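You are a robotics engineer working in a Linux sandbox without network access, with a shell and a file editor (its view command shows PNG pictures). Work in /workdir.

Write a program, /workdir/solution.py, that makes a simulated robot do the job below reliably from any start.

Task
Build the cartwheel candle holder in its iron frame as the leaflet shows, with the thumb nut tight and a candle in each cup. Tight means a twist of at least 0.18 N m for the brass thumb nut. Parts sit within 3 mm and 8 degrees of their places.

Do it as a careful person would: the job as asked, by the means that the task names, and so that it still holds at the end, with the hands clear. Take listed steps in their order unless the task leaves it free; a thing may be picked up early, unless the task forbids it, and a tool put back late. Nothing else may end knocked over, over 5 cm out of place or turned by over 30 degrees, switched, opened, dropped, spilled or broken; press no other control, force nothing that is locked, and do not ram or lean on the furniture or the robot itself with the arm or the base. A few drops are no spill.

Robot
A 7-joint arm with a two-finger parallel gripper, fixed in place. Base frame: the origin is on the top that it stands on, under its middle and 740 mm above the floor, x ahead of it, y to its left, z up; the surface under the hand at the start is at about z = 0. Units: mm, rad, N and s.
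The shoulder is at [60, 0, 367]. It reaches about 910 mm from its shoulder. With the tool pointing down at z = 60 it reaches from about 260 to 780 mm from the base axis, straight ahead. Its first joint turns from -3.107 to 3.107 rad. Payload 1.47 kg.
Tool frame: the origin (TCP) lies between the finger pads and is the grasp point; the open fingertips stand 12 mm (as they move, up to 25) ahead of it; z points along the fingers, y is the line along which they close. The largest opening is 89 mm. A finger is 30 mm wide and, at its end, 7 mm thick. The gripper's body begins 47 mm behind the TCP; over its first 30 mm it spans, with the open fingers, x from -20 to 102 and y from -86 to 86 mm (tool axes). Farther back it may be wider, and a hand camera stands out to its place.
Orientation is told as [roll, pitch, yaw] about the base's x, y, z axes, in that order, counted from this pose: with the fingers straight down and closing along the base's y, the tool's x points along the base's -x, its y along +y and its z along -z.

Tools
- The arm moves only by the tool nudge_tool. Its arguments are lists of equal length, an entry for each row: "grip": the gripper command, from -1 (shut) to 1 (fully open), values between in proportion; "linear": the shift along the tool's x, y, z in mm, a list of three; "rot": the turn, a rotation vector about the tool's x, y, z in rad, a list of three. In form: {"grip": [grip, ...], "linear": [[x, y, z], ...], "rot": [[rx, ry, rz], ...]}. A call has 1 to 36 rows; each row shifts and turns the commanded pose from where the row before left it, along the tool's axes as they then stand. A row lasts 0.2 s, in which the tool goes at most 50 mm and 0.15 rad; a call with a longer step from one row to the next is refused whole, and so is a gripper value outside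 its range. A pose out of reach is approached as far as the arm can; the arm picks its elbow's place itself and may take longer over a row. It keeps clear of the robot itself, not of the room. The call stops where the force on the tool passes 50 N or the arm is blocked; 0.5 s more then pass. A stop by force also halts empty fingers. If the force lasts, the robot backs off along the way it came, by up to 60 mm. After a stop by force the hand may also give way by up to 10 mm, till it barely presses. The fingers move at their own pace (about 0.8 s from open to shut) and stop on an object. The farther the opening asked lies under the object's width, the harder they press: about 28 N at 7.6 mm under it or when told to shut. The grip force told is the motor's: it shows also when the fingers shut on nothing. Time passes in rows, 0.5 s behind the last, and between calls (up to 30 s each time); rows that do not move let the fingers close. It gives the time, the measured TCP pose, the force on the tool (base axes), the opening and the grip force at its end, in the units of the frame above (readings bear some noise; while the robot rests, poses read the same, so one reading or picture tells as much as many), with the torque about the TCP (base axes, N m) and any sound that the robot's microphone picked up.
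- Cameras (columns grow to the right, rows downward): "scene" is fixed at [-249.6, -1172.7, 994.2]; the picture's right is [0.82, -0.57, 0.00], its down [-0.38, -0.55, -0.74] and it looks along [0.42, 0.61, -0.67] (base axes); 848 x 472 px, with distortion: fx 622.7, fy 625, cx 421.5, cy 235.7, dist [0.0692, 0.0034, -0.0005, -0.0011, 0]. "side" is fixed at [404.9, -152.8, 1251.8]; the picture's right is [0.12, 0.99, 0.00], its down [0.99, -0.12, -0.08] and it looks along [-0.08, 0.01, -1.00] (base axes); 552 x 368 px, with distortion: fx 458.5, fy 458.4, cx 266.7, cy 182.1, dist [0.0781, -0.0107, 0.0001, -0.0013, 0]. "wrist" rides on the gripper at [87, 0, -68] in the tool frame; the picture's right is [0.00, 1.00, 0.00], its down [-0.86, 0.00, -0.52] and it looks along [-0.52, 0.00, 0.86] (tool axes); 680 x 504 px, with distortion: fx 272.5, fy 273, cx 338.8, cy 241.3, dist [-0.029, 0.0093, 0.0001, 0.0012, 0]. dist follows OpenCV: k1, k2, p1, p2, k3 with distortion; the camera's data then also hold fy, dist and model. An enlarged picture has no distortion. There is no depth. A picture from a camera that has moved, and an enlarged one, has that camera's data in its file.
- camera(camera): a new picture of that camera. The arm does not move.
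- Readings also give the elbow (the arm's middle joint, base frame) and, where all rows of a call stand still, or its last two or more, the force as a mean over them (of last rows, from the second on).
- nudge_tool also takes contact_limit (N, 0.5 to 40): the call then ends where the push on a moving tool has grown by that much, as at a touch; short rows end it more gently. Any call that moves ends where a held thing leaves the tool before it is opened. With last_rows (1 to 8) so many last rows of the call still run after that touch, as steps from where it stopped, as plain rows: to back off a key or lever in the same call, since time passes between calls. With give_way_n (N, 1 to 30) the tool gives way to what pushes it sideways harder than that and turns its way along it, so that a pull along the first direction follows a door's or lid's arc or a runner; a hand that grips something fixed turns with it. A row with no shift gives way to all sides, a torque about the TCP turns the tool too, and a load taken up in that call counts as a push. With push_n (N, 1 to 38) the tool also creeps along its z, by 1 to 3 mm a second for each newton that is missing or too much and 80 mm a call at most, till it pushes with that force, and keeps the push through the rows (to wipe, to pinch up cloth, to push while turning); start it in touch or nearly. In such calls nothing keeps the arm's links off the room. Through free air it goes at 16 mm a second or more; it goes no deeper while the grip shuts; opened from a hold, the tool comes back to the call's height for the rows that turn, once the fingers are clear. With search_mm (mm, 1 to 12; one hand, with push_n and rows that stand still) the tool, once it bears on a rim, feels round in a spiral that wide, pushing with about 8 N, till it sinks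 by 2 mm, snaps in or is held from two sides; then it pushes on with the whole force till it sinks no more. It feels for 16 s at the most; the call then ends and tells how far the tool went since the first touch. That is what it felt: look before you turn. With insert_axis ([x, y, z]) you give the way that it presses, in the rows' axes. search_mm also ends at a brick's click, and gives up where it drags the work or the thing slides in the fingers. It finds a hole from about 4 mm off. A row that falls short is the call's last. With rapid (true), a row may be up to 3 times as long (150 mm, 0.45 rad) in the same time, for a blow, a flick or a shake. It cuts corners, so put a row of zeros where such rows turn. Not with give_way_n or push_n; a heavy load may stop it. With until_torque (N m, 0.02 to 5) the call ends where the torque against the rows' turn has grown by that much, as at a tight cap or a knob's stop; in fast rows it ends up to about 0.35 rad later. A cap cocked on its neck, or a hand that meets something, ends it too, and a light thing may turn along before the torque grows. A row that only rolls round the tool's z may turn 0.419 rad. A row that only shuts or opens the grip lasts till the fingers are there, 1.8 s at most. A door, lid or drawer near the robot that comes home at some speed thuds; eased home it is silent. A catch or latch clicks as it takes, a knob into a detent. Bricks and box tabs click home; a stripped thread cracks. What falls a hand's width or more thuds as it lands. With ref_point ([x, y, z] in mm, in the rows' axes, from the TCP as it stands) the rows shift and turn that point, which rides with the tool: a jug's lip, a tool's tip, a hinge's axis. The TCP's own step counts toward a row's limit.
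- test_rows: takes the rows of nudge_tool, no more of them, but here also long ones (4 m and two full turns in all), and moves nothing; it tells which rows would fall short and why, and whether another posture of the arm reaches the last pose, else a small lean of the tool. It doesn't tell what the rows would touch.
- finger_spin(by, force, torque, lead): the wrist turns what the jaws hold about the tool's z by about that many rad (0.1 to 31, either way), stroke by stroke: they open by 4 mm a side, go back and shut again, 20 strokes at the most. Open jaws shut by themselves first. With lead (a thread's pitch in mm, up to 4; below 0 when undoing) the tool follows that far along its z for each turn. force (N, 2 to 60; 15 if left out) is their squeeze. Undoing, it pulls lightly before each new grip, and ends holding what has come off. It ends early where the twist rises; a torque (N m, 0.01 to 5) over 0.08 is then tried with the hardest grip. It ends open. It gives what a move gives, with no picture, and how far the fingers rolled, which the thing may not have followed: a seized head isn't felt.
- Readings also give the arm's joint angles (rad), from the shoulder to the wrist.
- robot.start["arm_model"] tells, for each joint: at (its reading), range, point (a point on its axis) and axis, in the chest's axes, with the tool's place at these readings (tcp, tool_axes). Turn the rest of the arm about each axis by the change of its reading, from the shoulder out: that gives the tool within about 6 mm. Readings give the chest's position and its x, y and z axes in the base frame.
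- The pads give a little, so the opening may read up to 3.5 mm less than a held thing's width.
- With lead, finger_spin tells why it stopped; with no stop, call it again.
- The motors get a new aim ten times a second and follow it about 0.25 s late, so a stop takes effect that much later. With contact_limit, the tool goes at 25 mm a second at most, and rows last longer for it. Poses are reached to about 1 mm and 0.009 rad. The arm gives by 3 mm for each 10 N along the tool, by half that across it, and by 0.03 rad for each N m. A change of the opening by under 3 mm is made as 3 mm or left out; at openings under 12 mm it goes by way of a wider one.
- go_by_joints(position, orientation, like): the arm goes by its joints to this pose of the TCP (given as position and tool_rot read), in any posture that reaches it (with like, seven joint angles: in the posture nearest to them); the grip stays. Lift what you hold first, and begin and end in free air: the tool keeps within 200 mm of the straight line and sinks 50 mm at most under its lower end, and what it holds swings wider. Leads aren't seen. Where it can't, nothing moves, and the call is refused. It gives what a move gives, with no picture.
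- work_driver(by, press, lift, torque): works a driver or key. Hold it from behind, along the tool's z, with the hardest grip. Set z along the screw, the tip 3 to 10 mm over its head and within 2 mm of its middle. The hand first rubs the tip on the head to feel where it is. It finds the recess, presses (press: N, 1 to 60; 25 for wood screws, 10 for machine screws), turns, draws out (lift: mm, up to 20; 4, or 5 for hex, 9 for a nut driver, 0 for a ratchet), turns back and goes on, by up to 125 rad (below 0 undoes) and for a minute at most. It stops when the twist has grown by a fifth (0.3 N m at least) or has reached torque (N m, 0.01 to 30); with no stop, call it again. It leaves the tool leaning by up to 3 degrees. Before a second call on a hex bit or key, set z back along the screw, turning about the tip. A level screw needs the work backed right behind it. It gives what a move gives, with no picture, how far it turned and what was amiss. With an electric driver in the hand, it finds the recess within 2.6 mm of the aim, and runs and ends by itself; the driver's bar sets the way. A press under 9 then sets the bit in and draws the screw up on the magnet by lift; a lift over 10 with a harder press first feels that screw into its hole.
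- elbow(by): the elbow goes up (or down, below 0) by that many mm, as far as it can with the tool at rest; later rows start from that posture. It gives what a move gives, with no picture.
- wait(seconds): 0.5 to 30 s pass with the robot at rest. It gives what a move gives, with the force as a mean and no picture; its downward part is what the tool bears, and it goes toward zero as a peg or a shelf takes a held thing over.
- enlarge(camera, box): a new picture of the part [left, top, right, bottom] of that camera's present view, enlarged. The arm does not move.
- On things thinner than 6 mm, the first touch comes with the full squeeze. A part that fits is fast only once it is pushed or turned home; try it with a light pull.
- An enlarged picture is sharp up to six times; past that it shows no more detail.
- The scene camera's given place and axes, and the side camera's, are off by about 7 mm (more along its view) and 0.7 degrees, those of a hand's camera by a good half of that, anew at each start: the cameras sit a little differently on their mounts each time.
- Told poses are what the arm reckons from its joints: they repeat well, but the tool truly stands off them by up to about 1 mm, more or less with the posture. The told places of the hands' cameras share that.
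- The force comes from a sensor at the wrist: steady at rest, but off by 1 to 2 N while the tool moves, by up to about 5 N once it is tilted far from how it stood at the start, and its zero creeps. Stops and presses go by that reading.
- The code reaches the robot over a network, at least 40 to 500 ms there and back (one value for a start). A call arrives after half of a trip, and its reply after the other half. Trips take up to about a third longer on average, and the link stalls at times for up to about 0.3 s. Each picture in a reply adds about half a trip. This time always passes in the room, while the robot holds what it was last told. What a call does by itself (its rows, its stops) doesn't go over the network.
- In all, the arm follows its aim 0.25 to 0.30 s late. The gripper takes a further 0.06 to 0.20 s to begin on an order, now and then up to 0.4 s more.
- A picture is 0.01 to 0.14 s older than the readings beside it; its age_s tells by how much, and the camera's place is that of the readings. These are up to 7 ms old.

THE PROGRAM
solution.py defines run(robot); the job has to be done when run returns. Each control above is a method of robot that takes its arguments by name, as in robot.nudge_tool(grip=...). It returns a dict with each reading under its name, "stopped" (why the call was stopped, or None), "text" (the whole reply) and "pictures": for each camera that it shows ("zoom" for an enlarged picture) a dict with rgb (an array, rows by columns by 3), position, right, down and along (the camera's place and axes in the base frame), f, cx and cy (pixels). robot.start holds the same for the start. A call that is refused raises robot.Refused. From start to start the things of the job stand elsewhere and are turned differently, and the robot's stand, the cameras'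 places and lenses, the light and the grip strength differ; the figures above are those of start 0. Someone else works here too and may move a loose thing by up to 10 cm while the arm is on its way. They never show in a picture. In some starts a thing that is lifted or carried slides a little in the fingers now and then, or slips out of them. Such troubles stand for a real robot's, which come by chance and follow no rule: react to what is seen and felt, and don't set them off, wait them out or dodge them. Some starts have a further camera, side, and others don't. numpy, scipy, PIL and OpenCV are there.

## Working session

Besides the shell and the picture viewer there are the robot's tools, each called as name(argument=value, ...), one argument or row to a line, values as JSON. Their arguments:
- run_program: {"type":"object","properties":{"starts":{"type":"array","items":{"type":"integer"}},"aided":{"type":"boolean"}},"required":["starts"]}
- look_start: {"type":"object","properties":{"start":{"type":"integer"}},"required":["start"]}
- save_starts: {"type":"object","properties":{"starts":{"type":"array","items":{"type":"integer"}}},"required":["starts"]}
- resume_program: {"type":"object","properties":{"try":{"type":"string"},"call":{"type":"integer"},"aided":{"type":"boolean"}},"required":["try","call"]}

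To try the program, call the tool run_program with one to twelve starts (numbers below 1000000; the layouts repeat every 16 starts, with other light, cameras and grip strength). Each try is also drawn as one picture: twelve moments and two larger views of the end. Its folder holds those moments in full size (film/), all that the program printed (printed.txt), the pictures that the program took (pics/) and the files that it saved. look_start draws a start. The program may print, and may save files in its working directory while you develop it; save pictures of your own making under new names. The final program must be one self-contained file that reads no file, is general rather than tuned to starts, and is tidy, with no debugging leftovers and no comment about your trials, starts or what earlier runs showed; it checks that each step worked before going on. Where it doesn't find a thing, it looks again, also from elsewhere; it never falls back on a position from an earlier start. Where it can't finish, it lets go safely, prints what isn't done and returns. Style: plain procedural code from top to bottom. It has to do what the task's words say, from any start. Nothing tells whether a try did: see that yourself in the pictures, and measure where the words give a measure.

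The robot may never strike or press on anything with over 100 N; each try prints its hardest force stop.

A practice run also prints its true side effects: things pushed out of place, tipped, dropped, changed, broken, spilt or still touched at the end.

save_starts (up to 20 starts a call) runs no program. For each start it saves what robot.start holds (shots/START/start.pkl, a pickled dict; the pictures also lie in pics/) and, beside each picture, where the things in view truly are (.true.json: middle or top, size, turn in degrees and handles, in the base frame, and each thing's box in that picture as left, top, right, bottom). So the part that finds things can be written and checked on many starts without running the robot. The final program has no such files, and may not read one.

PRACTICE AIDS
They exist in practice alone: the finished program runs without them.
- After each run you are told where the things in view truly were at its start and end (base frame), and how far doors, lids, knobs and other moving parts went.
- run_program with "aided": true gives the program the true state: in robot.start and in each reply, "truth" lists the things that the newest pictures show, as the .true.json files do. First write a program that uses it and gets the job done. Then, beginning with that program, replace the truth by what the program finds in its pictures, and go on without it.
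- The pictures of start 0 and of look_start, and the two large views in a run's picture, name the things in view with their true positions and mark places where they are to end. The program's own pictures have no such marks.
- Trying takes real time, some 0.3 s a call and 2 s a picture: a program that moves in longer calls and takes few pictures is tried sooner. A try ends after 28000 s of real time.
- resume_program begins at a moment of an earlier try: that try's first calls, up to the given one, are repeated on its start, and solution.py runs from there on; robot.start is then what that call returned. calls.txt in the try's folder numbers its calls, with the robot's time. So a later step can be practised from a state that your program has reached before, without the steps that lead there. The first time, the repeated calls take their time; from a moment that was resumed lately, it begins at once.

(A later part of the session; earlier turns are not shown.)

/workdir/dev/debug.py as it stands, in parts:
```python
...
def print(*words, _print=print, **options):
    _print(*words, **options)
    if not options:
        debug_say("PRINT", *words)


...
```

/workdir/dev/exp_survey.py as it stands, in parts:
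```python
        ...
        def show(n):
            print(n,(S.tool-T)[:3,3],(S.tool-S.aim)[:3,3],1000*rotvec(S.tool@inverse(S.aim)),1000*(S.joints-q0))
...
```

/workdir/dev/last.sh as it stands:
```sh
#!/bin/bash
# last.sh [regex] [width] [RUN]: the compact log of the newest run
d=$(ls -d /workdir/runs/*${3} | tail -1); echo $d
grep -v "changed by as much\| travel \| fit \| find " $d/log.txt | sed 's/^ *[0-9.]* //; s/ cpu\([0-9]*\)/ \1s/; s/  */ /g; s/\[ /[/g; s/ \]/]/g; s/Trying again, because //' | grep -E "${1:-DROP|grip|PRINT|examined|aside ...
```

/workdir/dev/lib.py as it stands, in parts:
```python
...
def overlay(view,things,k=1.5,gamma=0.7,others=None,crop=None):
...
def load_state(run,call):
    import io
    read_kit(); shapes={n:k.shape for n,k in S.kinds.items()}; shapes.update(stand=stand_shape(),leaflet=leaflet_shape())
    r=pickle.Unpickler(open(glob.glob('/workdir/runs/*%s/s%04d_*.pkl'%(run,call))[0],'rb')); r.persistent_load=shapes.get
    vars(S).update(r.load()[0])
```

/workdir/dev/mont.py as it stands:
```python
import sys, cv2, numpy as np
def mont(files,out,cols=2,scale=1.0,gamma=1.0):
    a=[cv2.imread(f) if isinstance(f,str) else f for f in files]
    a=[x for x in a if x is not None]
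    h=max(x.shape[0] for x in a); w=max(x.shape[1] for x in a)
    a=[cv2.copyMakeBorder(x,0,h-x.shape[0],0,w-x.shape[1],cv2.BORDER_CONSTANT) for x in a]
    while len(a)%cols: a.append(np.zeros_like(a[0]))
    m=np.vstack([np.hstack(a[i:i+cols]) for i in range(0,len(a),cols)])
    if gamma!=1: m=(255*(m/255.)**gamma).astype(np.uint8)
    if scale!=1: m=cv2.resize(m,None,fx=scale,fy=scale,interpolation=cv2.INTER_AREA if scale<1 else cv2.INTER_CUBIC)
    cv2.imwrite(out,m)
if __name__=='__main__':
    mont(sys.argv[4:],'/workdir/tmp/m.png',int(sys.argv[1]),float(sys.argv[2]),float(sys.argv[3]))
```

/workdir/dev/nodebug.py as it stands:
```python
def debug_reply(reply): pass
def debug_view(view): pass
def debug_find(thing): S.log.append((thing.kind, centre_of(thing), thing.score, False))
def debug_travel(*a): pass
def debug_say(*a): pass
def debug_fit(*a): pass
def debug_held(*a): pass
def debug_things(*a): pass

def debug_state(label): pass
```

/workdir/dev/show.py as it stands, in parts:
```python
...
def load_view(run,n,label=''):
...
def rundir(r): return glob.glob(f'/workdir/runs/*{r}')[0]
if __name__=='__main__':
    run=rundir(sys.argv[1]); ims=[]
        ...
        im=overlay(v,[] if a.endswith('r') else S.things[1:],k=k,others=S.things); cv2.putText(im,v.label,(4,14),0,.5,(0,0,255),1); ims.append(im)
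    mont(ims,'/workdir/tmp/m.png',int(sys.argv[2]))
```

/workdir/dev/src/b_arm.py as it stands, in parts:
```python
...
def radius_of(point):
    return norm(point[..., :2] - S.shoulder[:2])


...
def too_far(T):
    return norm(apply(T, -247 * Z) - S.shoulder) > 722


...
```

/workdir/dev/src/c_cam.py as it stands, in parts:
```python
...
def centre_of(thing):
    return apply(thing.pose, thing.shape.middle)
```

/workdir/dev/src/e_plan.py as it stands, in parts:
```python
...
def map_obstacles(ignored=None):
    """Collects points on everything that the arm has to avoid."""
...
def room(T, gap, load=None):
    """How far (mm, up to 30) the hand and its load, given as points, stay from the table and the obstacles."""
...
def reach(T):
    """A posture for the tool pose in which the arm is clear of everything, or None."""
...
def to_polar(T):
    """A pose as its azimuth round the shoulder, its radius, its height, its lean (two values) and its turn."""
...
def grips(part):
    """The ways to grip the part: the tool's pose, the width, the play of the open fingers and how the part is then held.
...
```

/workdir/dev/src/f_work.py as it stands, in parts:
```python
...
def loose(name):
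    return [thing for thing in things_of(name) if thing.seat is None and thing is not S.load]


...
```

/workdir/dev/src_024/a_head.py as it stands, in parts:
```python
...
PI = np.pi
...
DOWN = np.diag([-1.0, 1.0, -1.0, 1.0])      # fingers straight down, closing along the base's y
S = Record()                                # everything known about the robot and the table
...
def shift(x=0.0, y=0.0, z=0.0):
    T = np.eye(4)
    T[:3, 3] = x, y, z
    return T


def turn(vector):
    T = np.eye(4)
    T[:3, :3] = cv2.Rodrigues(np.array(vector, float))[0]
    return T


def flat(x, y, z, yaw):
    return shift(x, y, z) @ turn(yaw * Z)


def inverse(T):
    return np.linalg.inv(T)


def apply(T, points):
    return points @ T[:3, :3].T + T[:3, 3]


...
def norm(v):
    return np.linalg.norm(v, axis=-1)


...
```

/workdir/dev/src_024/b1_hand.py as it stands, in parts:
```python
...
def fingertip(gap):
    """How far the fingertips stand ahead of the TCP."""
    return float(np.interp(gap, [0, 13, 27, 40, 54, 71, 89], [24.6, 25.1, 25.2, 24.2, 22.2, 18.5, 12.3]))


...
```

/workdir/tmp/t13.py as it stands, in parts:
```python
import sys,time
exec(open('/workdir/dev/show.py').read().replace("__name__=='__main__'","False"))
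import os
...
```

```bash
cd /workdir; export OMP_NUM_THREADS=1 OPENBLAS_NUM_THREADS=1; for s in 12 13 14; do dev/last.sh "examined|DROP" 120 031_start$s | tail -5; done; python3 - <<'E'
import sys
sys.argv=['x']
exec(open('/workdir/dev/show.py').read().replace("__name__=='__main__'","False"))
ims=[]
for r,k,ns in (('12','nut',(168,169)),('13','cup',(135,136)),('14','cup',(119,120)),('12','spoke',(66,68))):
    for n in ns:
        v=load_view(rundir('031_start'+r),n); im=overlay(v,[t for t in S.things if t.kind==k and not t.seated],k=.55,others=S.things); cv2.putText(im,r+' '+v.label,(4,14),0,.5,(0,0,255),1); ims.append(im)
mont(ims,'/workdir/tmp/m.png',4)
E
```

```text
c240 p73 154s examined spoke [184.52 -434.61 8.01] axis [-0. -0. 1.] 0.8 0.74
c261 p80 169s examined spoke [185.42 -434.49 8.44] axis [-0. 0.01 1.] 0.83 0.75
c440 p139 254s examined spoke [282.25 -157.61 33.57] axis [0.01 0. 1.] 0.81 0.67
c472 p147 269s DROP nut row 39 of 48 at [392.65 -136.93 91.5] gap 18.4
c524 p170 296s examined nut [421.76 -214.88 14.81] axis [0.23 -0.97 0.06] 0.77 0.73
c436 p111 253s examined cup [716.37 -9.93 17.75] axis [0.4 0.4 0.82] 0.73 0.52
c476 p119 293s DROP cup row 27 of 44 at [487.02 216.42 146.72] gap 18.4
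c487 p124 311s examined cup [516.79 203.73 18.43] axis [0.21 0.23 0.95] 0.8 0.61
c520 p132 340s DROP cup row 36 of 43 at [201.5 189.58 72.76] gap 18.0
c531 p137 368s examined cup [235.32 231.15 16.28] axis [-0.58 0. 0.81] 0.54 0.58
c261 p81 158s examined spoke [330.34 -301.48 46.36] axis [0.01 0. 1.] 0.69 0.74
c324 p98 182s DROP nut row 21 of 32 at [318.72 -111.56 71.5] gap 17.9
c335 p103 196s examined nut [372.67 -18.8 11.] axis [0. 0. 1.] 0.89 0.86
c443 p116 289s DROP cup row 21 of 46 at [363.91 -278.98 76.36] gap 17.6
c454 p121 319s examined cup [335.61 -284.28 30.84] axis [-0.07 -0.03 -1.] 0.82 0.76
```

View /workdir/tmp/m.png

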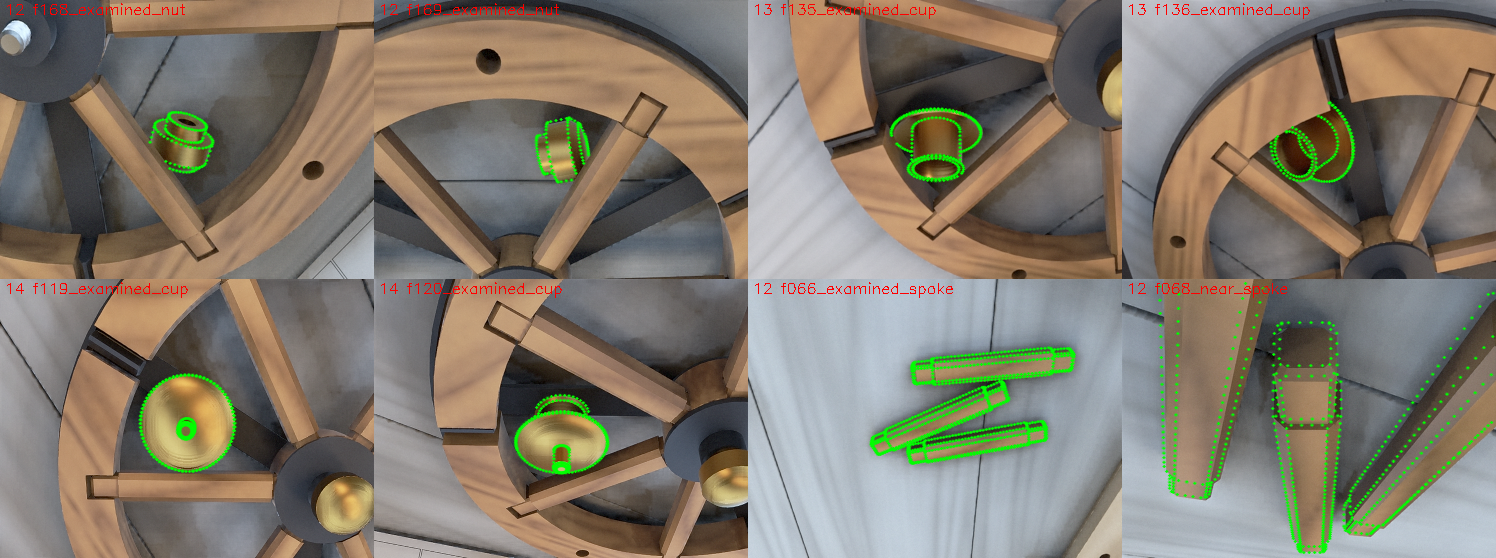

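```bash
cd /workdir; export OMP_NUM_THREADS=1 OPENBLAS_NUM_THREADS=1; cat > tmp/t12.py <<'E'
exec(open('/workdir/dev/lib.py').read())
import time
from collections import Counter
load_state(sys.argv[1],int(sys.argv[2]))
S.whim=0
p=loose(sys.argv[3])[0]; print(centre_of(p),p.pose[:3,2],p.tumbled,'radius',radius_of(centre_of(p)))
map_obstacles(p)
opts=grips(p); C=Counter(); best=[]
for o in opts:
    T=o.tool; above=shift(z=45)@T
    if too_far(T): C['far']+=1; continue
    r=min(room(T,o.width+o.play),room(T,o.width),room(above,o.width+o.play))
    k='room' if r<.5 else 'reach' if reach(T) is None or reach(above) is None else 'jump' if np.abs(reach(T)-reach(above)).max()>.8 else 'ok'
    C[k]+=1; best.append((-r,k,round(o.cost,1),o.play,o.width,to_polar(T)[3:],o.held[2,2].round(2)))
print(C)
for b in sorted(best,key=lambda b:b[0])[:6]: print(*b)
for b in [b for b in sorted(best,key=lambda b:b[2]) if b[1]=='ok'][:4]: print(*b)
E
python3 tmp/t12.py 031_start15 347 nut; python3 - <<'E'
import sys
sys.argv=['x']
exec(open('/workdir/dev/show.py').read().replace("__name__=='__main__'","False"))
ims=[]
for n in (5,6,7,8):
    v=load_view(rundir('031_start15'),n); st=load_view(rundir('031_start15'),14); ims.append(overlay(v,[t for t in S.things if t.kind in('nut','stand')],k=.55,others=S.things))
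mont(ims,'/workdir/tmp/m.png',4)
E
```

```text
Traceback (most recent call last):
  File "/workdir/tmp/t12.py", line 4, in <module>
    load_state(sys.argv[1],int(sys.argv[2]))
    ~~~~~~~~~~^^^^^^^^^^^^^^^^^^^^^^^^^^^^^^
  File "<string>", line 64, in load_state
IndexError: list index out of range
```

View /workdir/tmp/m.png

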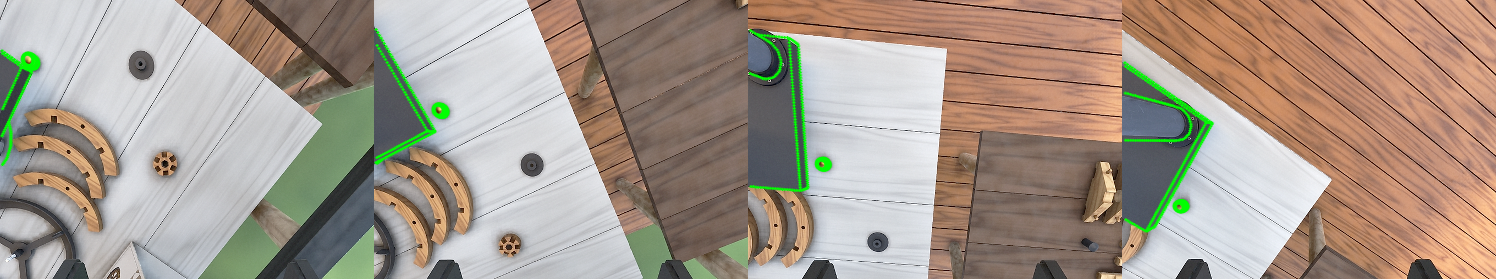

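```bash
cd /workdir; export OMP_NUM_THREADS=1 OPENBLAS_NUM_THREADS=1; ls runs/031_start15 | grep nut.pkl | head -3;  python3 tmp/t12.py 031_start15 348 nut; python3 - <<'E'
import cv2
a=cv2.imread('/workdir/shots/15/pics/000_scene.png'); print(a.shape); cv2.imwrite('/workdir/tmp/m.png',cv2.resize(a,None,fx=1.4,fy=1.4))
E
```

```text
s0344_nut.pkl
s0348_nut.pkl
s0349_nut.pkl
[ 90.4  226.69  11.  ] [0. 0. 1.] False radius 228.7318000782469
Counter({'room': 860})
0.8633689880371094 room 2.0 18 28 [-0.06  0.5  -3.01] -0.88
0.8633689880371094 room 3.0 9 28 [-0.06  0.5  -3.01] -0.88
0.8633689880371094 room 2.0 18 28 [-0.06  0.5   0.13] -0.88
0.8633689880371094 room 3.0 9 28 [-0.06  0.5   0.13] -0.88
1.2195863723754883 room 1.6 18 28 [-0.05  0.4  -3.01] -0.92
1.2195863723754883 room 1.6 18 28 [-0.05  0.4   0.13] -0.92
(472, 848, 3)
```

View /workdir/tmp/m.png

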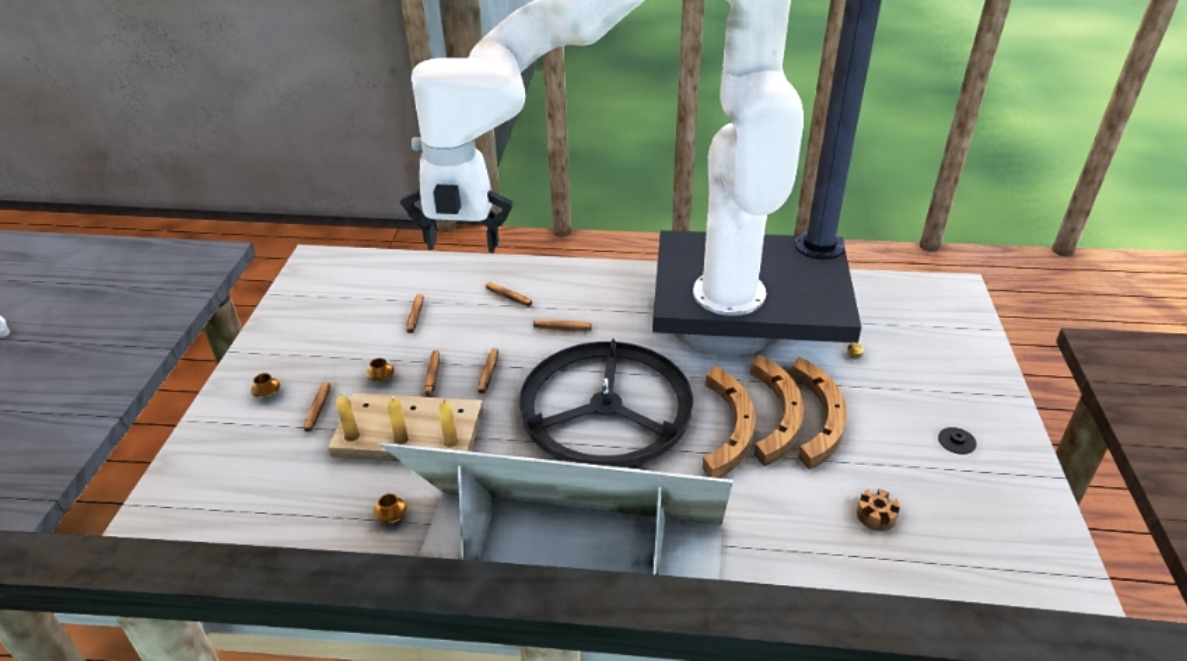

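```bash
cd /workdir; export OMP_NUM_THREADS=1 OPENBLAS_NUM_THREADS=1; cat > tmp/t15.py <<'E'
exec(open('/workdir/dev/lib.py').read())
import time
BELTS=dict(nut=[(11,28)],cup=[(6,8),(15.6,48),(35,29),(26,25.8)],washer=[(1.5,56),(8,22)])
for run,kind in (('031_start12','nut'),('031_start13','cup'),('031_start14','cup')):
    call=int(sorted(glob.glob(f'runs/{run}/s0*_{kind}.pkl'))[-1].split('/s')[-1][:4]); load_state(run,call)
    p=loose(kind)[0]; map_obstacles(p); c=centre_of(p)
    S.cloud=S.cloud[norm(S.cloud-c)<200]
    rng=np.random.default_rng(0); out=[]; t0=time.time()
    while time.time()-t0<25:
        h,w=BELTS[kind][rng.integers(len(BELTS[kind]))]
        a,lean,dx,dz,dy=rng.uniform([0,-PI,-12,3,-2],[2*PI,PI,12,14,2])
        T=p.pose@flat(0,0,h,a)@turn(lean*Y)@DOWN@shift(dx,dy,dz-fingertip(w))
        slant=np.arccos(-T[2,2])
        if slant>1.1: continue
        L=apply(inverse(T)@p.pose,p.shape.cloud); m=(np.abs(L[:,0])<16)&(L[:,2]<fingertip(w)+1)
        if np.abs(L[m,1]+dy).max()>w/2+(2 if w==25.8 else .7): continue
        r=room(T,w+2*abs(dy)+3)
        if r>-3: out.append((round(float(min(r,max(min(room(shift(*way*d)@T,w+2*abs(dy)+3) for d in (12,25,45)) for way in (Z,-T[:3,2])))),1),w,round(slant,2),round(dx),round(dz),round(dy,1),round(lean,1)))
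    print(run,c,len(out)); print(*[tuple(map(float,o)) for o in sorted(out,reverse=True)[:5]],sep='\n')
E
python3 tmp/t15.py
```

```text
031_start12 [ 421.76 -214.88   14.81] 0

031_start13 [235.32 231.15  16.28] 104
(-0.1, 29.0, 0.45, 12.0, 8.0, -1.7, -0.2)
(-0.6, 29.0, 0.37, 8.0, 3.0, -0.7, -0.5)
(-0.7, 29.0, 0.76, -11.0, 4.0, -0.8, -1.2)
(-0.9, 29.0, 0.42, 9.0, 7.0, -1.0, -0.3)
(-0.9, 29.0, 0.4, 7.0, 5.0, -1.0, -0.6)
031_start14 [ 335.61 -284.28   30.84] 229
(9.5, 8.0, 0.26, -12.0, 4.0, 0.5, 3.0)
(9.5, 8.0, 0.22, 4.0, 3.0, 1.3, -3.0)
(8.8, 8.0, 0.07, -5.0, 4.0, -0.7, -3.1)
(8.7, 8.0, 0.08, 9.0, 3.0, 1.0, 3.1)
(8.6, 8.0, 0.05, 8.0, 3.0, 1.3, 3.1)
```

```bash
cd /workdir; export OMP_NUM_THREADS=1 OPENBLAS_NUM_THREADS=1; dev/last.sh "." 118 031_start12 | awk '{split($1,a,"c"); n=a[2]+0; if ((n>=219&&n<=335)) print}' | grep -v "frame\|support\|astray\|pressed" | head -50; python3 dev/show.py 031_start12 3 0.66 75 82 84 85 87 88
```

```text
c219 p66 139s try [185.51 -434.3 9.09] [0.01 -0.01 1.] 0.69 0.54 168.75 -1.38
c219 p66 139s try [185.73 -433.03 11.77] [-0.4 0.87 0.28] 0.64 0.47 82.12 -3.28
c219 p66 139s try [182.72 -434.39 11.81] [0.12 -0.26 0.96] 0.64 0.47 81.64 -3.18
c219 p66 139s try [184.79 -434.67 9.03] [0.01 -0.01 1.] 0.7 0.58 182.1 -1.38
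c219 p66 139s try [184.78 -434.7 8.98] [0. -0.01 1.] 0.7 0.59 189.15 -1.41
c219 p66 139s try [184.66 -435.31 9.54] [-0.23 0.49 0.84] 0.63 0.41 67.05 -0.72
c219 p66 139s try [185.23 -434.46 9.04] [0.01 -0.01 1.] 0.69 0.55 174.64 -1.38
c219 p66 139s try [184.52 -435.35 9.53] [-0.23 0.5 0.84] 0.63 0.4 68.85 -0.69
c219 p66 139s try [182.73 -434.39 11.79] [0.12 -0.26 0.96] 0.64 0.47 81.96 -3.16
c219 p66 139s try [185.51 -434.3 9.09] [0.01 -0.01 1.] 0.69 0.54 168.75 -1.38
c219 p66 139s try [185.73 -433.03 11.77] [-0.4 0.87 0.28] 0.64 0.47 82.12 -3.28
c219 p66 139s try [182.72 -434.39 11.81] [0.12 -0.26 0.96] 0.64 0.47 81.64 -3.18
c219 p66 139s try [184.79 -434.67 9.03] [0.01 -0.01 1.] 0.7 0.58 182.1 -1.38
c219 p66 139s try [184.78 -434.7 8.98] [0. -0.01 1.] 0.7 0.59 189.15 -1.41
c219 p66 139s try [184.66 -435.31 9.54] [-0.23 0.49 0.84] 0.63 0.41 67.05 -0.72
c219 p66 139s try [185.23 -434.46 9.04] [0.01 -0.01 1.] 0.69 0.55 174.64 -1.38
c219 p66 139s try [184.52 -435.35 9.53] [-0.23 0.5 0.84] 0.63 0.4 68.85 -0.69
c219 p66 139s try [182.73 -434.39 11.79] [0.12 -0.26 0.96] 0.64 0.47 81.96 -3.16
c219 p66 139s try [184.48 -434.2 7.5] [0. 0. 1.] 0.65 0.5 129.94 0.0
c219 p66 139s examined spoke [184.78 -434.7 8.98] axis [0. -0.01 1.] 0.7 0.59
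c219 p66 144s grip spoke [184.78 -434.7 8.98] cost 5.23 play 18 [-0.8 -0.07 1.67]
c221 p67 145s grip spoke [185.91 -434.89 8.98] cost 5.44 play 9 [-0.8 -0.09 1.69]
c226 p68 146s gap 0.0 off [1.05 -0.29 0.98] share 0.73
c226 p68 146s PRINT the fingers did not close well on the spoke.
c240 p73 154s try [184.2 -434.77 8.] [-0. -0. 1.] 0.8 0.72 224.86 -0.33
c240 p73 154s try [184.69 -434.55 8.01] [-0. 0. 1.] 0.8 0.73 227.16 -0.46
c240 p73 154s try [184.68 -434.53 8.] [-0. -0. 1.] 0.8 0.73 225.44 -0.46
c240 p73 154s try [184.55 -434.59 8.01] [-0. -0. 1.] 0.8 0.74 226.83 -0.42
c240 p73 154s try [184.52 -434.61 8.01] [-0. -0. 1.] 0.8 0.74 229.3 -0.4
c240 p73 154s try [184.6 -434.57 8.01] [-0. -0. 1.] 0.8 0.73 224.34 -0.43
c240 p73 154s try [184.59 -434.58 8.01] [-0. -0. 1.] 0.8 0.73 224.19 -0.43
c240 p73 154s try [184.55 -434.6 8.02] [-0. -0. 1.] 0.8 0.73 224.25 -0.42
c240 p73 154s try [184.53 -434.61 8.01] [-0. -0. 1.] 0.8 0.73 226.45 -0.41
c240 p73 154s try [184.2 -434.77 8.] [-0. -0. 1.] 0.8 0.72 224.86 -0.33
c240 p73 154s try [184.69 -434.55 8.01] [-0. 0. 1.] 0.8 0.73 227.16 -0.46
c240 p73 154s try [184.68 -434.53 8.] [-0. -0. 1.] 0.8 0.73 225.44 -0.46
c240 p73 154s try [184.55 -434.59 8.01] [-0. -0. 1.] 0.8 0.74 226.83 -0.42
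c240 p73 154s try [184.52 -434.61 8.01] [-0. -0. 1.] 0.8 0.74 229.3 -0.4
c240 p73 154s try [184.6 -434.57 8.01] [-0. -0. 1.] 0.8 0.73 224.34 -0.43
c240 p73 154s try [184.59 -434.58 8.01] [-0. -0. 1.] 0.8 0.73 224.19 -0.43
c240 p73 154s try [184.55 -434.6 8.02] [-0. -0. 1.] 0.8 0.73 224.25 -0.42
c240 p73 154s try [184.53 -434.61 8.01] [-0. -0. 1.] 0.8 0.73 226.45 -0.41
c240 p73 154s try [184.62 -434.4 7.5] [0. 0. 1.] 0.79 0.69 203.22 0.0
c240 p73 154s examined spoke [184.52 -434.61 8.01] axis [-0. -0. 1.] 0.8 0.74
c240 p73 158s grip spoke [184.52 -434.61 8.01] cost 5.57 play 18 [0.78 0.18 -1.34]
c242 p74 159s grip spoke [185.95 -434.16 8.01] cost 5.81 play 18 [0.8 0.11 -1.44]
c247 p75 160s gap 0.0 off [0.54 -0.3 0.89] share 0.83
c247 p75 160s PRINT the fingers did not close well on the spoke.
c248 p75 160s stopped: stopped in row 3: the held thing left the tool; the commanded pose is now the measured one
c261 p80 169s try [185.42 -434.49 8.44] [-0. 0.01 1.] 0.83 0.75 221.68 -0.88
```

View /workdir/tmp/m.png

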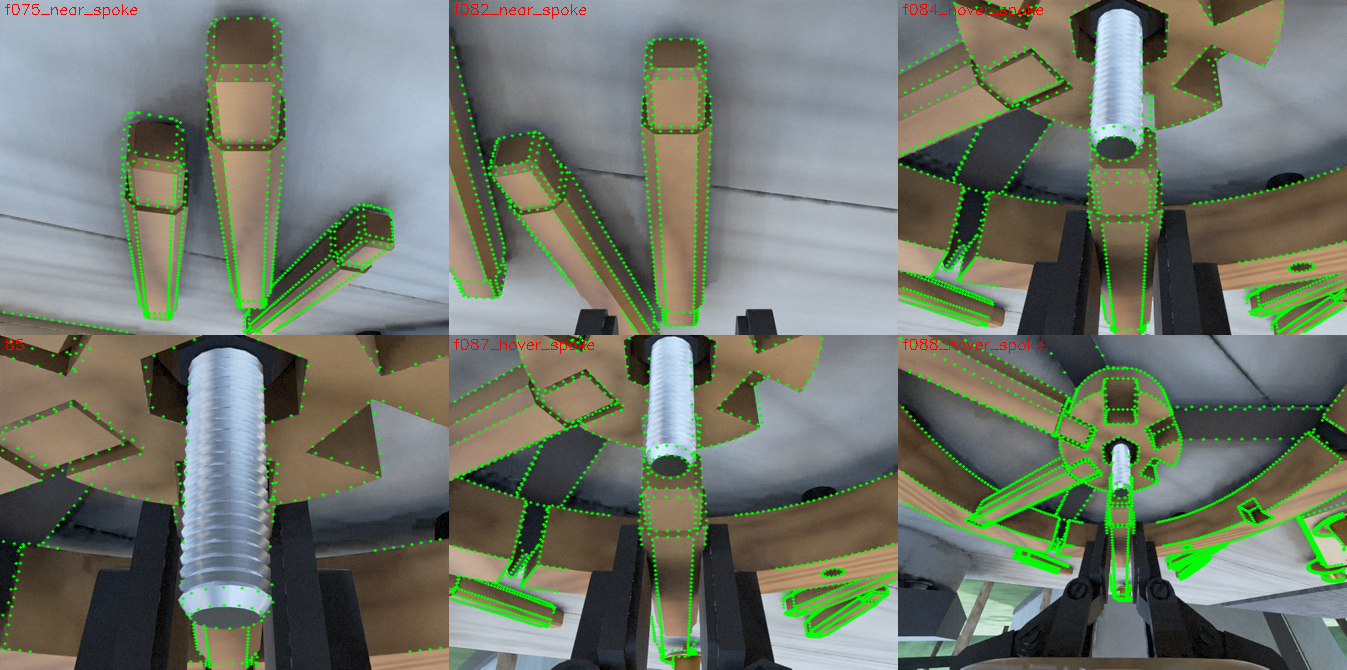

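```bash
cd /workdir; wc -l dev/src/*.py; cat dev/src/a_head.py dev/src/b0_shapes.py dev/src/b1_hand.py
```

```text
   78 dev/src/a_head.py
  193 dev/src/b0_shapes.py
   25 dev/src/b1_hand.py
  125 dev/src/b_arm.py
  207 dev/src/c_cam.py
  247 dev/src/d_find.py
  307 dev/src/e_plan.py
  560 dev/src/f_work.py
 1742 total
import heapq
from functools import lru_cache
from itertools import product
from types import SimpleNamespace as Record

import cv2
import numpy as np
from scipy.spatial import cKDTree, distance
from scipy.spatial.transform import Rotation

PI = np.pi
X, Y, Z = np.eye(3)
DOWN = np.diag([-1.0, 1.0, -1.0, 1.0])      # fingers straight down, closing along the base's y

S = Record()                                # everything known about the robot and the table


class Trouble(Exception):
    """A step did not work."""


# ---------------------------------------------------------------- poses (4 x 4 matrices, mm)

def shift(x=0.0, y=0.0, z=0.0):
    T = np.eye(4)
    T[:3, 3] = x, y, z
    return T


def turn(vector):
    T = np.eye(4)
    T[:3, :3] = cv2.Rodrigues(np.array(vector, float))[0]
    return T


def flat(x, y, z, yaw):
    return shift(x, y, z) @ turn(yaw * Z)


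def inverse(T):
    return np.linalg.inv(T)


def apply(T, points):
    return points @ T[:3, :3].T + T[:3, 3]


def rotvec(T):
    return Rotation.from_matrix(T[:3, :3]).as_rotvec()


def norm(v):
    return np.linalg.norm(v, axis=-1)


def unit(v):
    return v / np.maximum(norm(v), 1e-9)[..., None]


def wrap(angle, period=2 * PI):
    return (angle + period / 2) % period - period / 2


def heading(T):
    return np.arctan2(T[1, 0], T[0, 0])


def halfway(A, B):
    return shift(*(B - A)[:3, 3] / 2) @ A @ turn(rotvec(inverse(A) @ B) / 2)


def between(A, B, step, angle):
    """Poses on the straight way from A to B, without A."""
    way, spin = B[:3, 3] - A[:3, 3], rotvec(inverse(A) @ B)
    n = int(max(1, np.ceil(norm(way) / step), np.ceil(norm(spin) / angle)))
    return [shift(*way * k / n) @ A @ turn(spin * k / n) for k in range(1, n + 1)]


# ---------------------------------------------------------------- solids

def arc(radius, first=0.0, last=None, n=32):
    """Points on an arc (degrees), or on a whole circle."""
    angles = np.linspace(first, first + 360 if last is None else last, n, endpoint=last is not None)
    return radius * np.c_[np.cos(np.radians(angles)), np.sin(np.radians(angles))]


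def level(outline, z):
    return np.c_[np.array(outline, float), np.full(len(outline), z)]


def loft(*rings):
    """The faces of the solid through these anticlockwise rings."""
    faces = [] if np.allclose(rings[0], rings[-1]) else [rings[0][::-1], rings[-1]]
    for a, b in zip(rings, rings[1:]):
        faces += list(np.stack([a, np.roll(a, -1, 0), np.roll(b, -1, 0), b], 1))
    return faces


def prism(outline, bottom, top):
    return loft(level(outline, bottom), level(outline, top))


def box(x0, x1, y0, y1, z0, z1):
    return prism([(x0, y0), (x1, y0), (x1, y1), (x0, y1)], z0, z1)


def lathe(profile, n=32):
    return loft(*[level(arc(radius, n=n), z) for radius, z in profile])


def moved(T, faces):
    return [apply(T, face) for face in faces]


def solid(material, faces, marks=(), spacing=2.5):
    """A shape with its faces, points along its edges and a cloud of points on it. Marks are loops seen on a face."""
    normals = unit(np.array([np.cross(face, np.roll(face, -1, 0)).sum(0) for face in faces]))
    sides = {}
    for face, normal in zip(faces, normals):
        for a, b in zip(face, np.roll(face, -1, 0)):
            sides.setdefault(frozenset([tuple(a.round(3)), tuple(b.round(3))]), []).append((a, b, normal))
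    edges = [(*s[0], s[1][2], s[0][2] @ s[1][2] < 0.85) for s in sides.values() if len(s) == 2]
    for mark in marks:
        normal = unit(np.cross(mark, np.roll(mark, -1, 0)).sum(0))
        edges += [(a, b, normal, normal, True) for a, b in zip(mark, np.roll(mark, -1, 0))]
    a, b, left, right, sharp = map(np.array, zip(*edges))
    counts = np.ceil(norm(b - a) / spacing).astype(int)
    edge = np.repeat(np.arange(len(a)), counts)
    points = a[edge] + (b - a)[edge] * np.concatenate([(np.arange(n) + 0.5) / n for n in counts])[:, None]
    cloud = [points, *faces]
    for p, q, r, s in (face for face in faces if len(face) == 4):
        u, v = np.meshgrid(*[np.linspace(0, 1, 2 + int(norm(side) / spacing / 2)) for side in (q - p, s - p)])
        cloud.append(p + np.c_[u.ravel(), v.ravel(), (u * v).ravel()] @ [q - p, s - p, p - q + r - s])
    cloud = np.vstack(cloud)
    cloud = cloud[np.unique((cloud / spacing).round(), axis=0, return_index=True)[1]]
    middle = (cloud.min(0) + cloud.max(0)) / 2
    return Record(material=material, normals=normals, starts=np.cumsum([0] + [len(face) for face in faces[:-1]]),
                  tails=np.vstack(faces), heads=np.vstack([np.roll(face, -1, 0) for face in faces]),
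                  points=points, along=unit(b - a)[edge], left=left[edge], right=right[edge], sharp=sharp[edge],
                  weight=(norm(b - a) / counts / spacing)[edge], cloud=cloud, middle=middle,
                  radius=norm(cloud - middle).max())


def behind(shape, pose, eye, points):
    """Which of the points the shape hides from the eye."""
    eye, rays = apply(inverse(pose), eye), (points - eye) @ pose[:3, :3]
    nearest = np.clip(rays @ (shape.middle - eye) / norm(rays) ** 2, 0, 1)
    hidden = norm(eye + rays * nearest[:, None] - shape.middle) < shape.radius
    if hidden.any():
        rays, tails, heads = rays[hidden], shape.tails - eye, shape.heads - eye
        across = np.cross(rays, [0.31, 0.83, 0.46])
        above = across @ heads.T > 0
        crossing = ((across @ tails.T > 0) != above) & ((rays @ np.cross(tails, heads).T > 0) == above)
        slope = rays @ shape.normals.T
        depth = (tails[shape.starts] * shape.normals).sum(1) / np.minimum(slope, -1e-9)
        hidden[hidden] = (np.logical_xor.reduceat(crossing, shape.starts, 1) & (slope < 0) & (depth > 0)
                          & (depth < 1 - 0.6 / norm(rays)[:, None])).any(1)
    return hidden


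# ---------------------------------------------------------------- the kit

SHEET = turn(PI / 6 * Y) @ turn(-PI / 2 * Z) @ turn(PI / 2 * X)       # the leaflet's page leans back by 30 degrees


def frame_shape():
    faces = lathe([(120, 10), (144.5, 10), (144.5, 25), (141.6, 25), (141.5, 13), (120, 13), (120, 10)], 72)
    faces += prism(arc(27), 10, 13)
    faces += loft(*[level(arc(radius, 30, n=6), z) for radius, z in ((9.24, 13), (9.24, 29.5), (4.9, 37))])
    faces += lathe([(4, 37), (4, 62.3), (3.2, 63.5)], 16)
    roof = [(-4.1, 13), (4.1, 13), (4.1, 29.5), (1.1, 35.3), (-1.1, 35.3), (-4.1, 29.5)]
    divider = moved(turn(PI / 2 * Z) @ turn(PI / 2 * X), prism(roof, 114, 141.5))
    for angle in (60, 180, 300):
        faces += moved(turn(np.radians(angle) * Z), box(25, 120, -9, 9, 10, 12.9) + divider)
    return solid("iron", faces, spacing=4)


def rim_shape():
    """Its origin is the wheel's middle, level with its underside."""
    def ends(radius):
        return 60 - np.degrees(np.arcsin(4.35 / radius))
    outer, side = arc(140, -ends(140), ends(140), 25), np.degrees(np.arcsin(6.35 / 112))
    inner = [arc(112, ends(112), 30 + side, 6), arc(112, 30 - side, side - 30, 12), arc(112, -30 - side, -ends(112), 6)]
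    notch = [apply(turn(angle * Z), level([(126, 6.35), (126, -6.35)], 0))[:, :2] for angle in (PI / 6, -PI / 6)]
    faces = prism(np.vstack([outer, *inner]), 0, 13)
    faces += prism(np.vstack([outer, inner[0], notch[0], inner[1], notch[1], inner[2]]), 13, 26)
    return solid("wood", faces, [level(arc(4.4, n=16) + (126, 0), 26)])


def hub_shape():
    side = np.degrees(np.arcsin(6.35 / 28))
    lobes = [arc(28, angle + side, angle + 60 - side, 5) for angle in range(0, 360, 60)]
    slots = [apply(turn(k * PI / 3 * Z), level([(15, -6.35), (15, 6.35)], 0))[:, :2] for k in range(6)]
    faces = prism(np.vstack(lobes), 0, 13) + prism(np.vstack([np.vstack(pair) for pair in zip(slots, lobes)]), 13, 26)
    return solid("wood", faces, [level(arc(9.6, n=6), 26)])


def spoke_shape():
    """It lies along x, with its origin in its middle."""
    def section(half, chamfer, z):
        h, c = half, half - chamfer
        return level([(h, -c), (h, c), (c, h), (-c, h), (-h, c), (-h, -c), (-c, -h), (c, -h)], z)
    half = [(7.5, 3, 41), (6, 1.2, 41), (6, 1.2, 53.8), (4.8, 0.5, 55)]
    rings = [section(h, c, -z) for h, c, z in half[::-1]] + [section(h, c, z) for h, c, z in half]
    return solid("wood", moved(turn(PI / 2 * Y), loft(*rings)))


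def washer_shape():
    return solid("iron", lathe([(28, 0), (28, 3), (11, 3), (11, 13), (4.5, 13), (4.5, 0.5)], 48))


def nut_shape():
    return solid("brass", lathe([(9, 0), (9, 6), (14, 6), (14, 16), (10.7, 20.1), (5.5, 21.6), (0.5, 22)], 40))


def cup_shape():
    return solid("brass", lathe([(3, 0), (4, 1), (4, 12), (18, 12), (23.9, 15.3), (24.1, 16), (12.9, 13.5), (12.9, 34.3),
                                 (14.7, 36), (12.3, 36), (11.45, 32.5), (11.45, 16)], 40))


def candle_shape():
    return solid("wax", lathe([(10.9, 0), (10.9, 85), (9.05, 94), (1.2, 102), (0.7, 102.1), (0.7, 106.6)]))


def block_shape():
    """Its two rows of holes run along y."""
    return solid("pine", box(-62.5, 62.5, -110, 110, 0, 20), spacing=4)


@lru_cache(None)
def leaflet_shape(whole=True):
    """It faces -x, with its origin under the middle of its lower edge. The whole has a foot and struts behind the page."""
    panels = [(x, x + 100.5, y, y + 87.5) for x in (-201, -100.5, 0, 100.5) for y in (99, 186.5)]
    marks = [box(*panel, -1, 0)[1] for panel in panels + [(-201, 0, 11, 99), (0, 201, 11, 99)]]
    page, back = moved(SHEET, box(-210, 210, 3, 305, -3, 0)), box(6, 160, -210, 210, 0, 3)
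    for y in (-125, 129):
        back += moved(shift(y=y) @ turn(PI / 2 * X), prism([(8, 3.1), (158, 3.1), (150, 250)], 0, 4))
    return solid("table", page + back if whole else page, moved(SHEET, marks), spacing=5)


def stand_shape():
    """The robot's own foot, plate, first link and mast."""
    faces = lathe([(125, 0), (125, 70)], 24) + box(-138, 138, -130, 217, 70, 100)
    faces += moved(shift(60), lathe([(63, 100), (55, 330)], 16)) + moved(shift(-100, 168), lathe([(32, 100), (32, 900)], 12))
    return solid("iron", faces, spacing=5)


def read_kit():
    """Each kind of thing: how many there are, the turn after which it looks the same, and the ways it may rest."""
    def kind(shape, count, period, *rests):
        poses = [shift(*-apply(turn(tilt * Y), shape.middle)[:2], z) @ turn(tilt * Y) for tilt, z in rests or [(0, 0)]]
        return Record(shape=shape, count=count, period=np.radians(period), rests=poses)
    S.kinds = dict(frame=kind(frame_shape(), 1, 120), block=kind(block_shape(), 1, 180), rim=kind(rim_shape(), 3, 360),
                   hub=kind(hub_shape(), 1, 60), spoke=kind(spoke_shape(), 6, 180, (0, 7.5)),
                   candle=kind(candle_shape(), 3, 0, (0, 0), (PI / 2, 11)), nut=kind(nut_shape(), 1, 0),
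                   cup=kind(cup_shape(), 3, 0, (0, 0), (0.68, 1.9)), washer=kind(washer_shape(), 1, 0))
    S.things = [Record(kind="stand", shape=stand_shape(), pose=np.eye(4), seat=None)]


def make_thing(kind, pose):
    return Record(kind=kind, shape=S.kinds[kind].shape, pose=pose, seat=None, score=0.0, share=0.0, evidence=0.0, tumbled=False)


def forget(thing):
    S.things = [other for other in S.things if other is not thing]


def things_of(kind):
    return [thing for thing in S.things if thing.kind == kind]


# ---------------------------------------------------------------- the hand

def fingertip(gap):
    """How far the fingertips stand ahead of the TCP."""
    return float(np.interp(gap, [0, 13, 27, 40, 54, 71, 89], [24.6, 25.1, 25.2, 24.2, 22.2, 18.5, 12.3]))


def hand_boxes(gap):
    """Boxes (x0, x1, y0, y1, z0, z1) in the tool frame that hold the hand; the first four are the fingers."""
    tip, pad = fingertip(gap), gap / 2
    link, link_z = (np.interp(gap, [0, 27, 40, 62, 89], v) for v in ([52, 65, 70, 78, 86], [-38, -44, -48, -55, -68]))
    side = [(-15.5, 15.5, pad, pad + 7.5, tip - 9, tip), (-15.5, 15.5, pad, pad + 14.5, tip - 42, tip - 9),
            (-16, 16, min(pad, 10), pad + 18, -60, tip - 42), (-9, 9, 10, (pad + 18 + link) / 2 + 4, -80, (tip - 42 + link_z) / 2),
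            (-9, 9, 0, link + 2, -105, link_z)]
    both = [(x0, x1, *sorted((s * y0, s * y1)), z0, z1) for x0, x1, y0, y1, z0, z1 in side for s in (1, -1)]
    return np.array(both + [(-26, 31, -52, 52, -100, -47), (-39, 39, -56, 56, -185, -100), (-45, 45, -45, 45, -300, -185),
                            (-58, -26, -19, 19, -122, -79), (72, 111, -24, 24, -104, -63), (31, 90, -12, 12, -130, -88)])


@lru_cache(None)
def hand_shape(gap):
    """What of the hand can hide things from its camera."""
    return solid("iron", [face for b in hand_boxes(gap)[:11] for face in box(*(b + [-2, 2, -1, 1, -2, 2]))], spacing=50)
```

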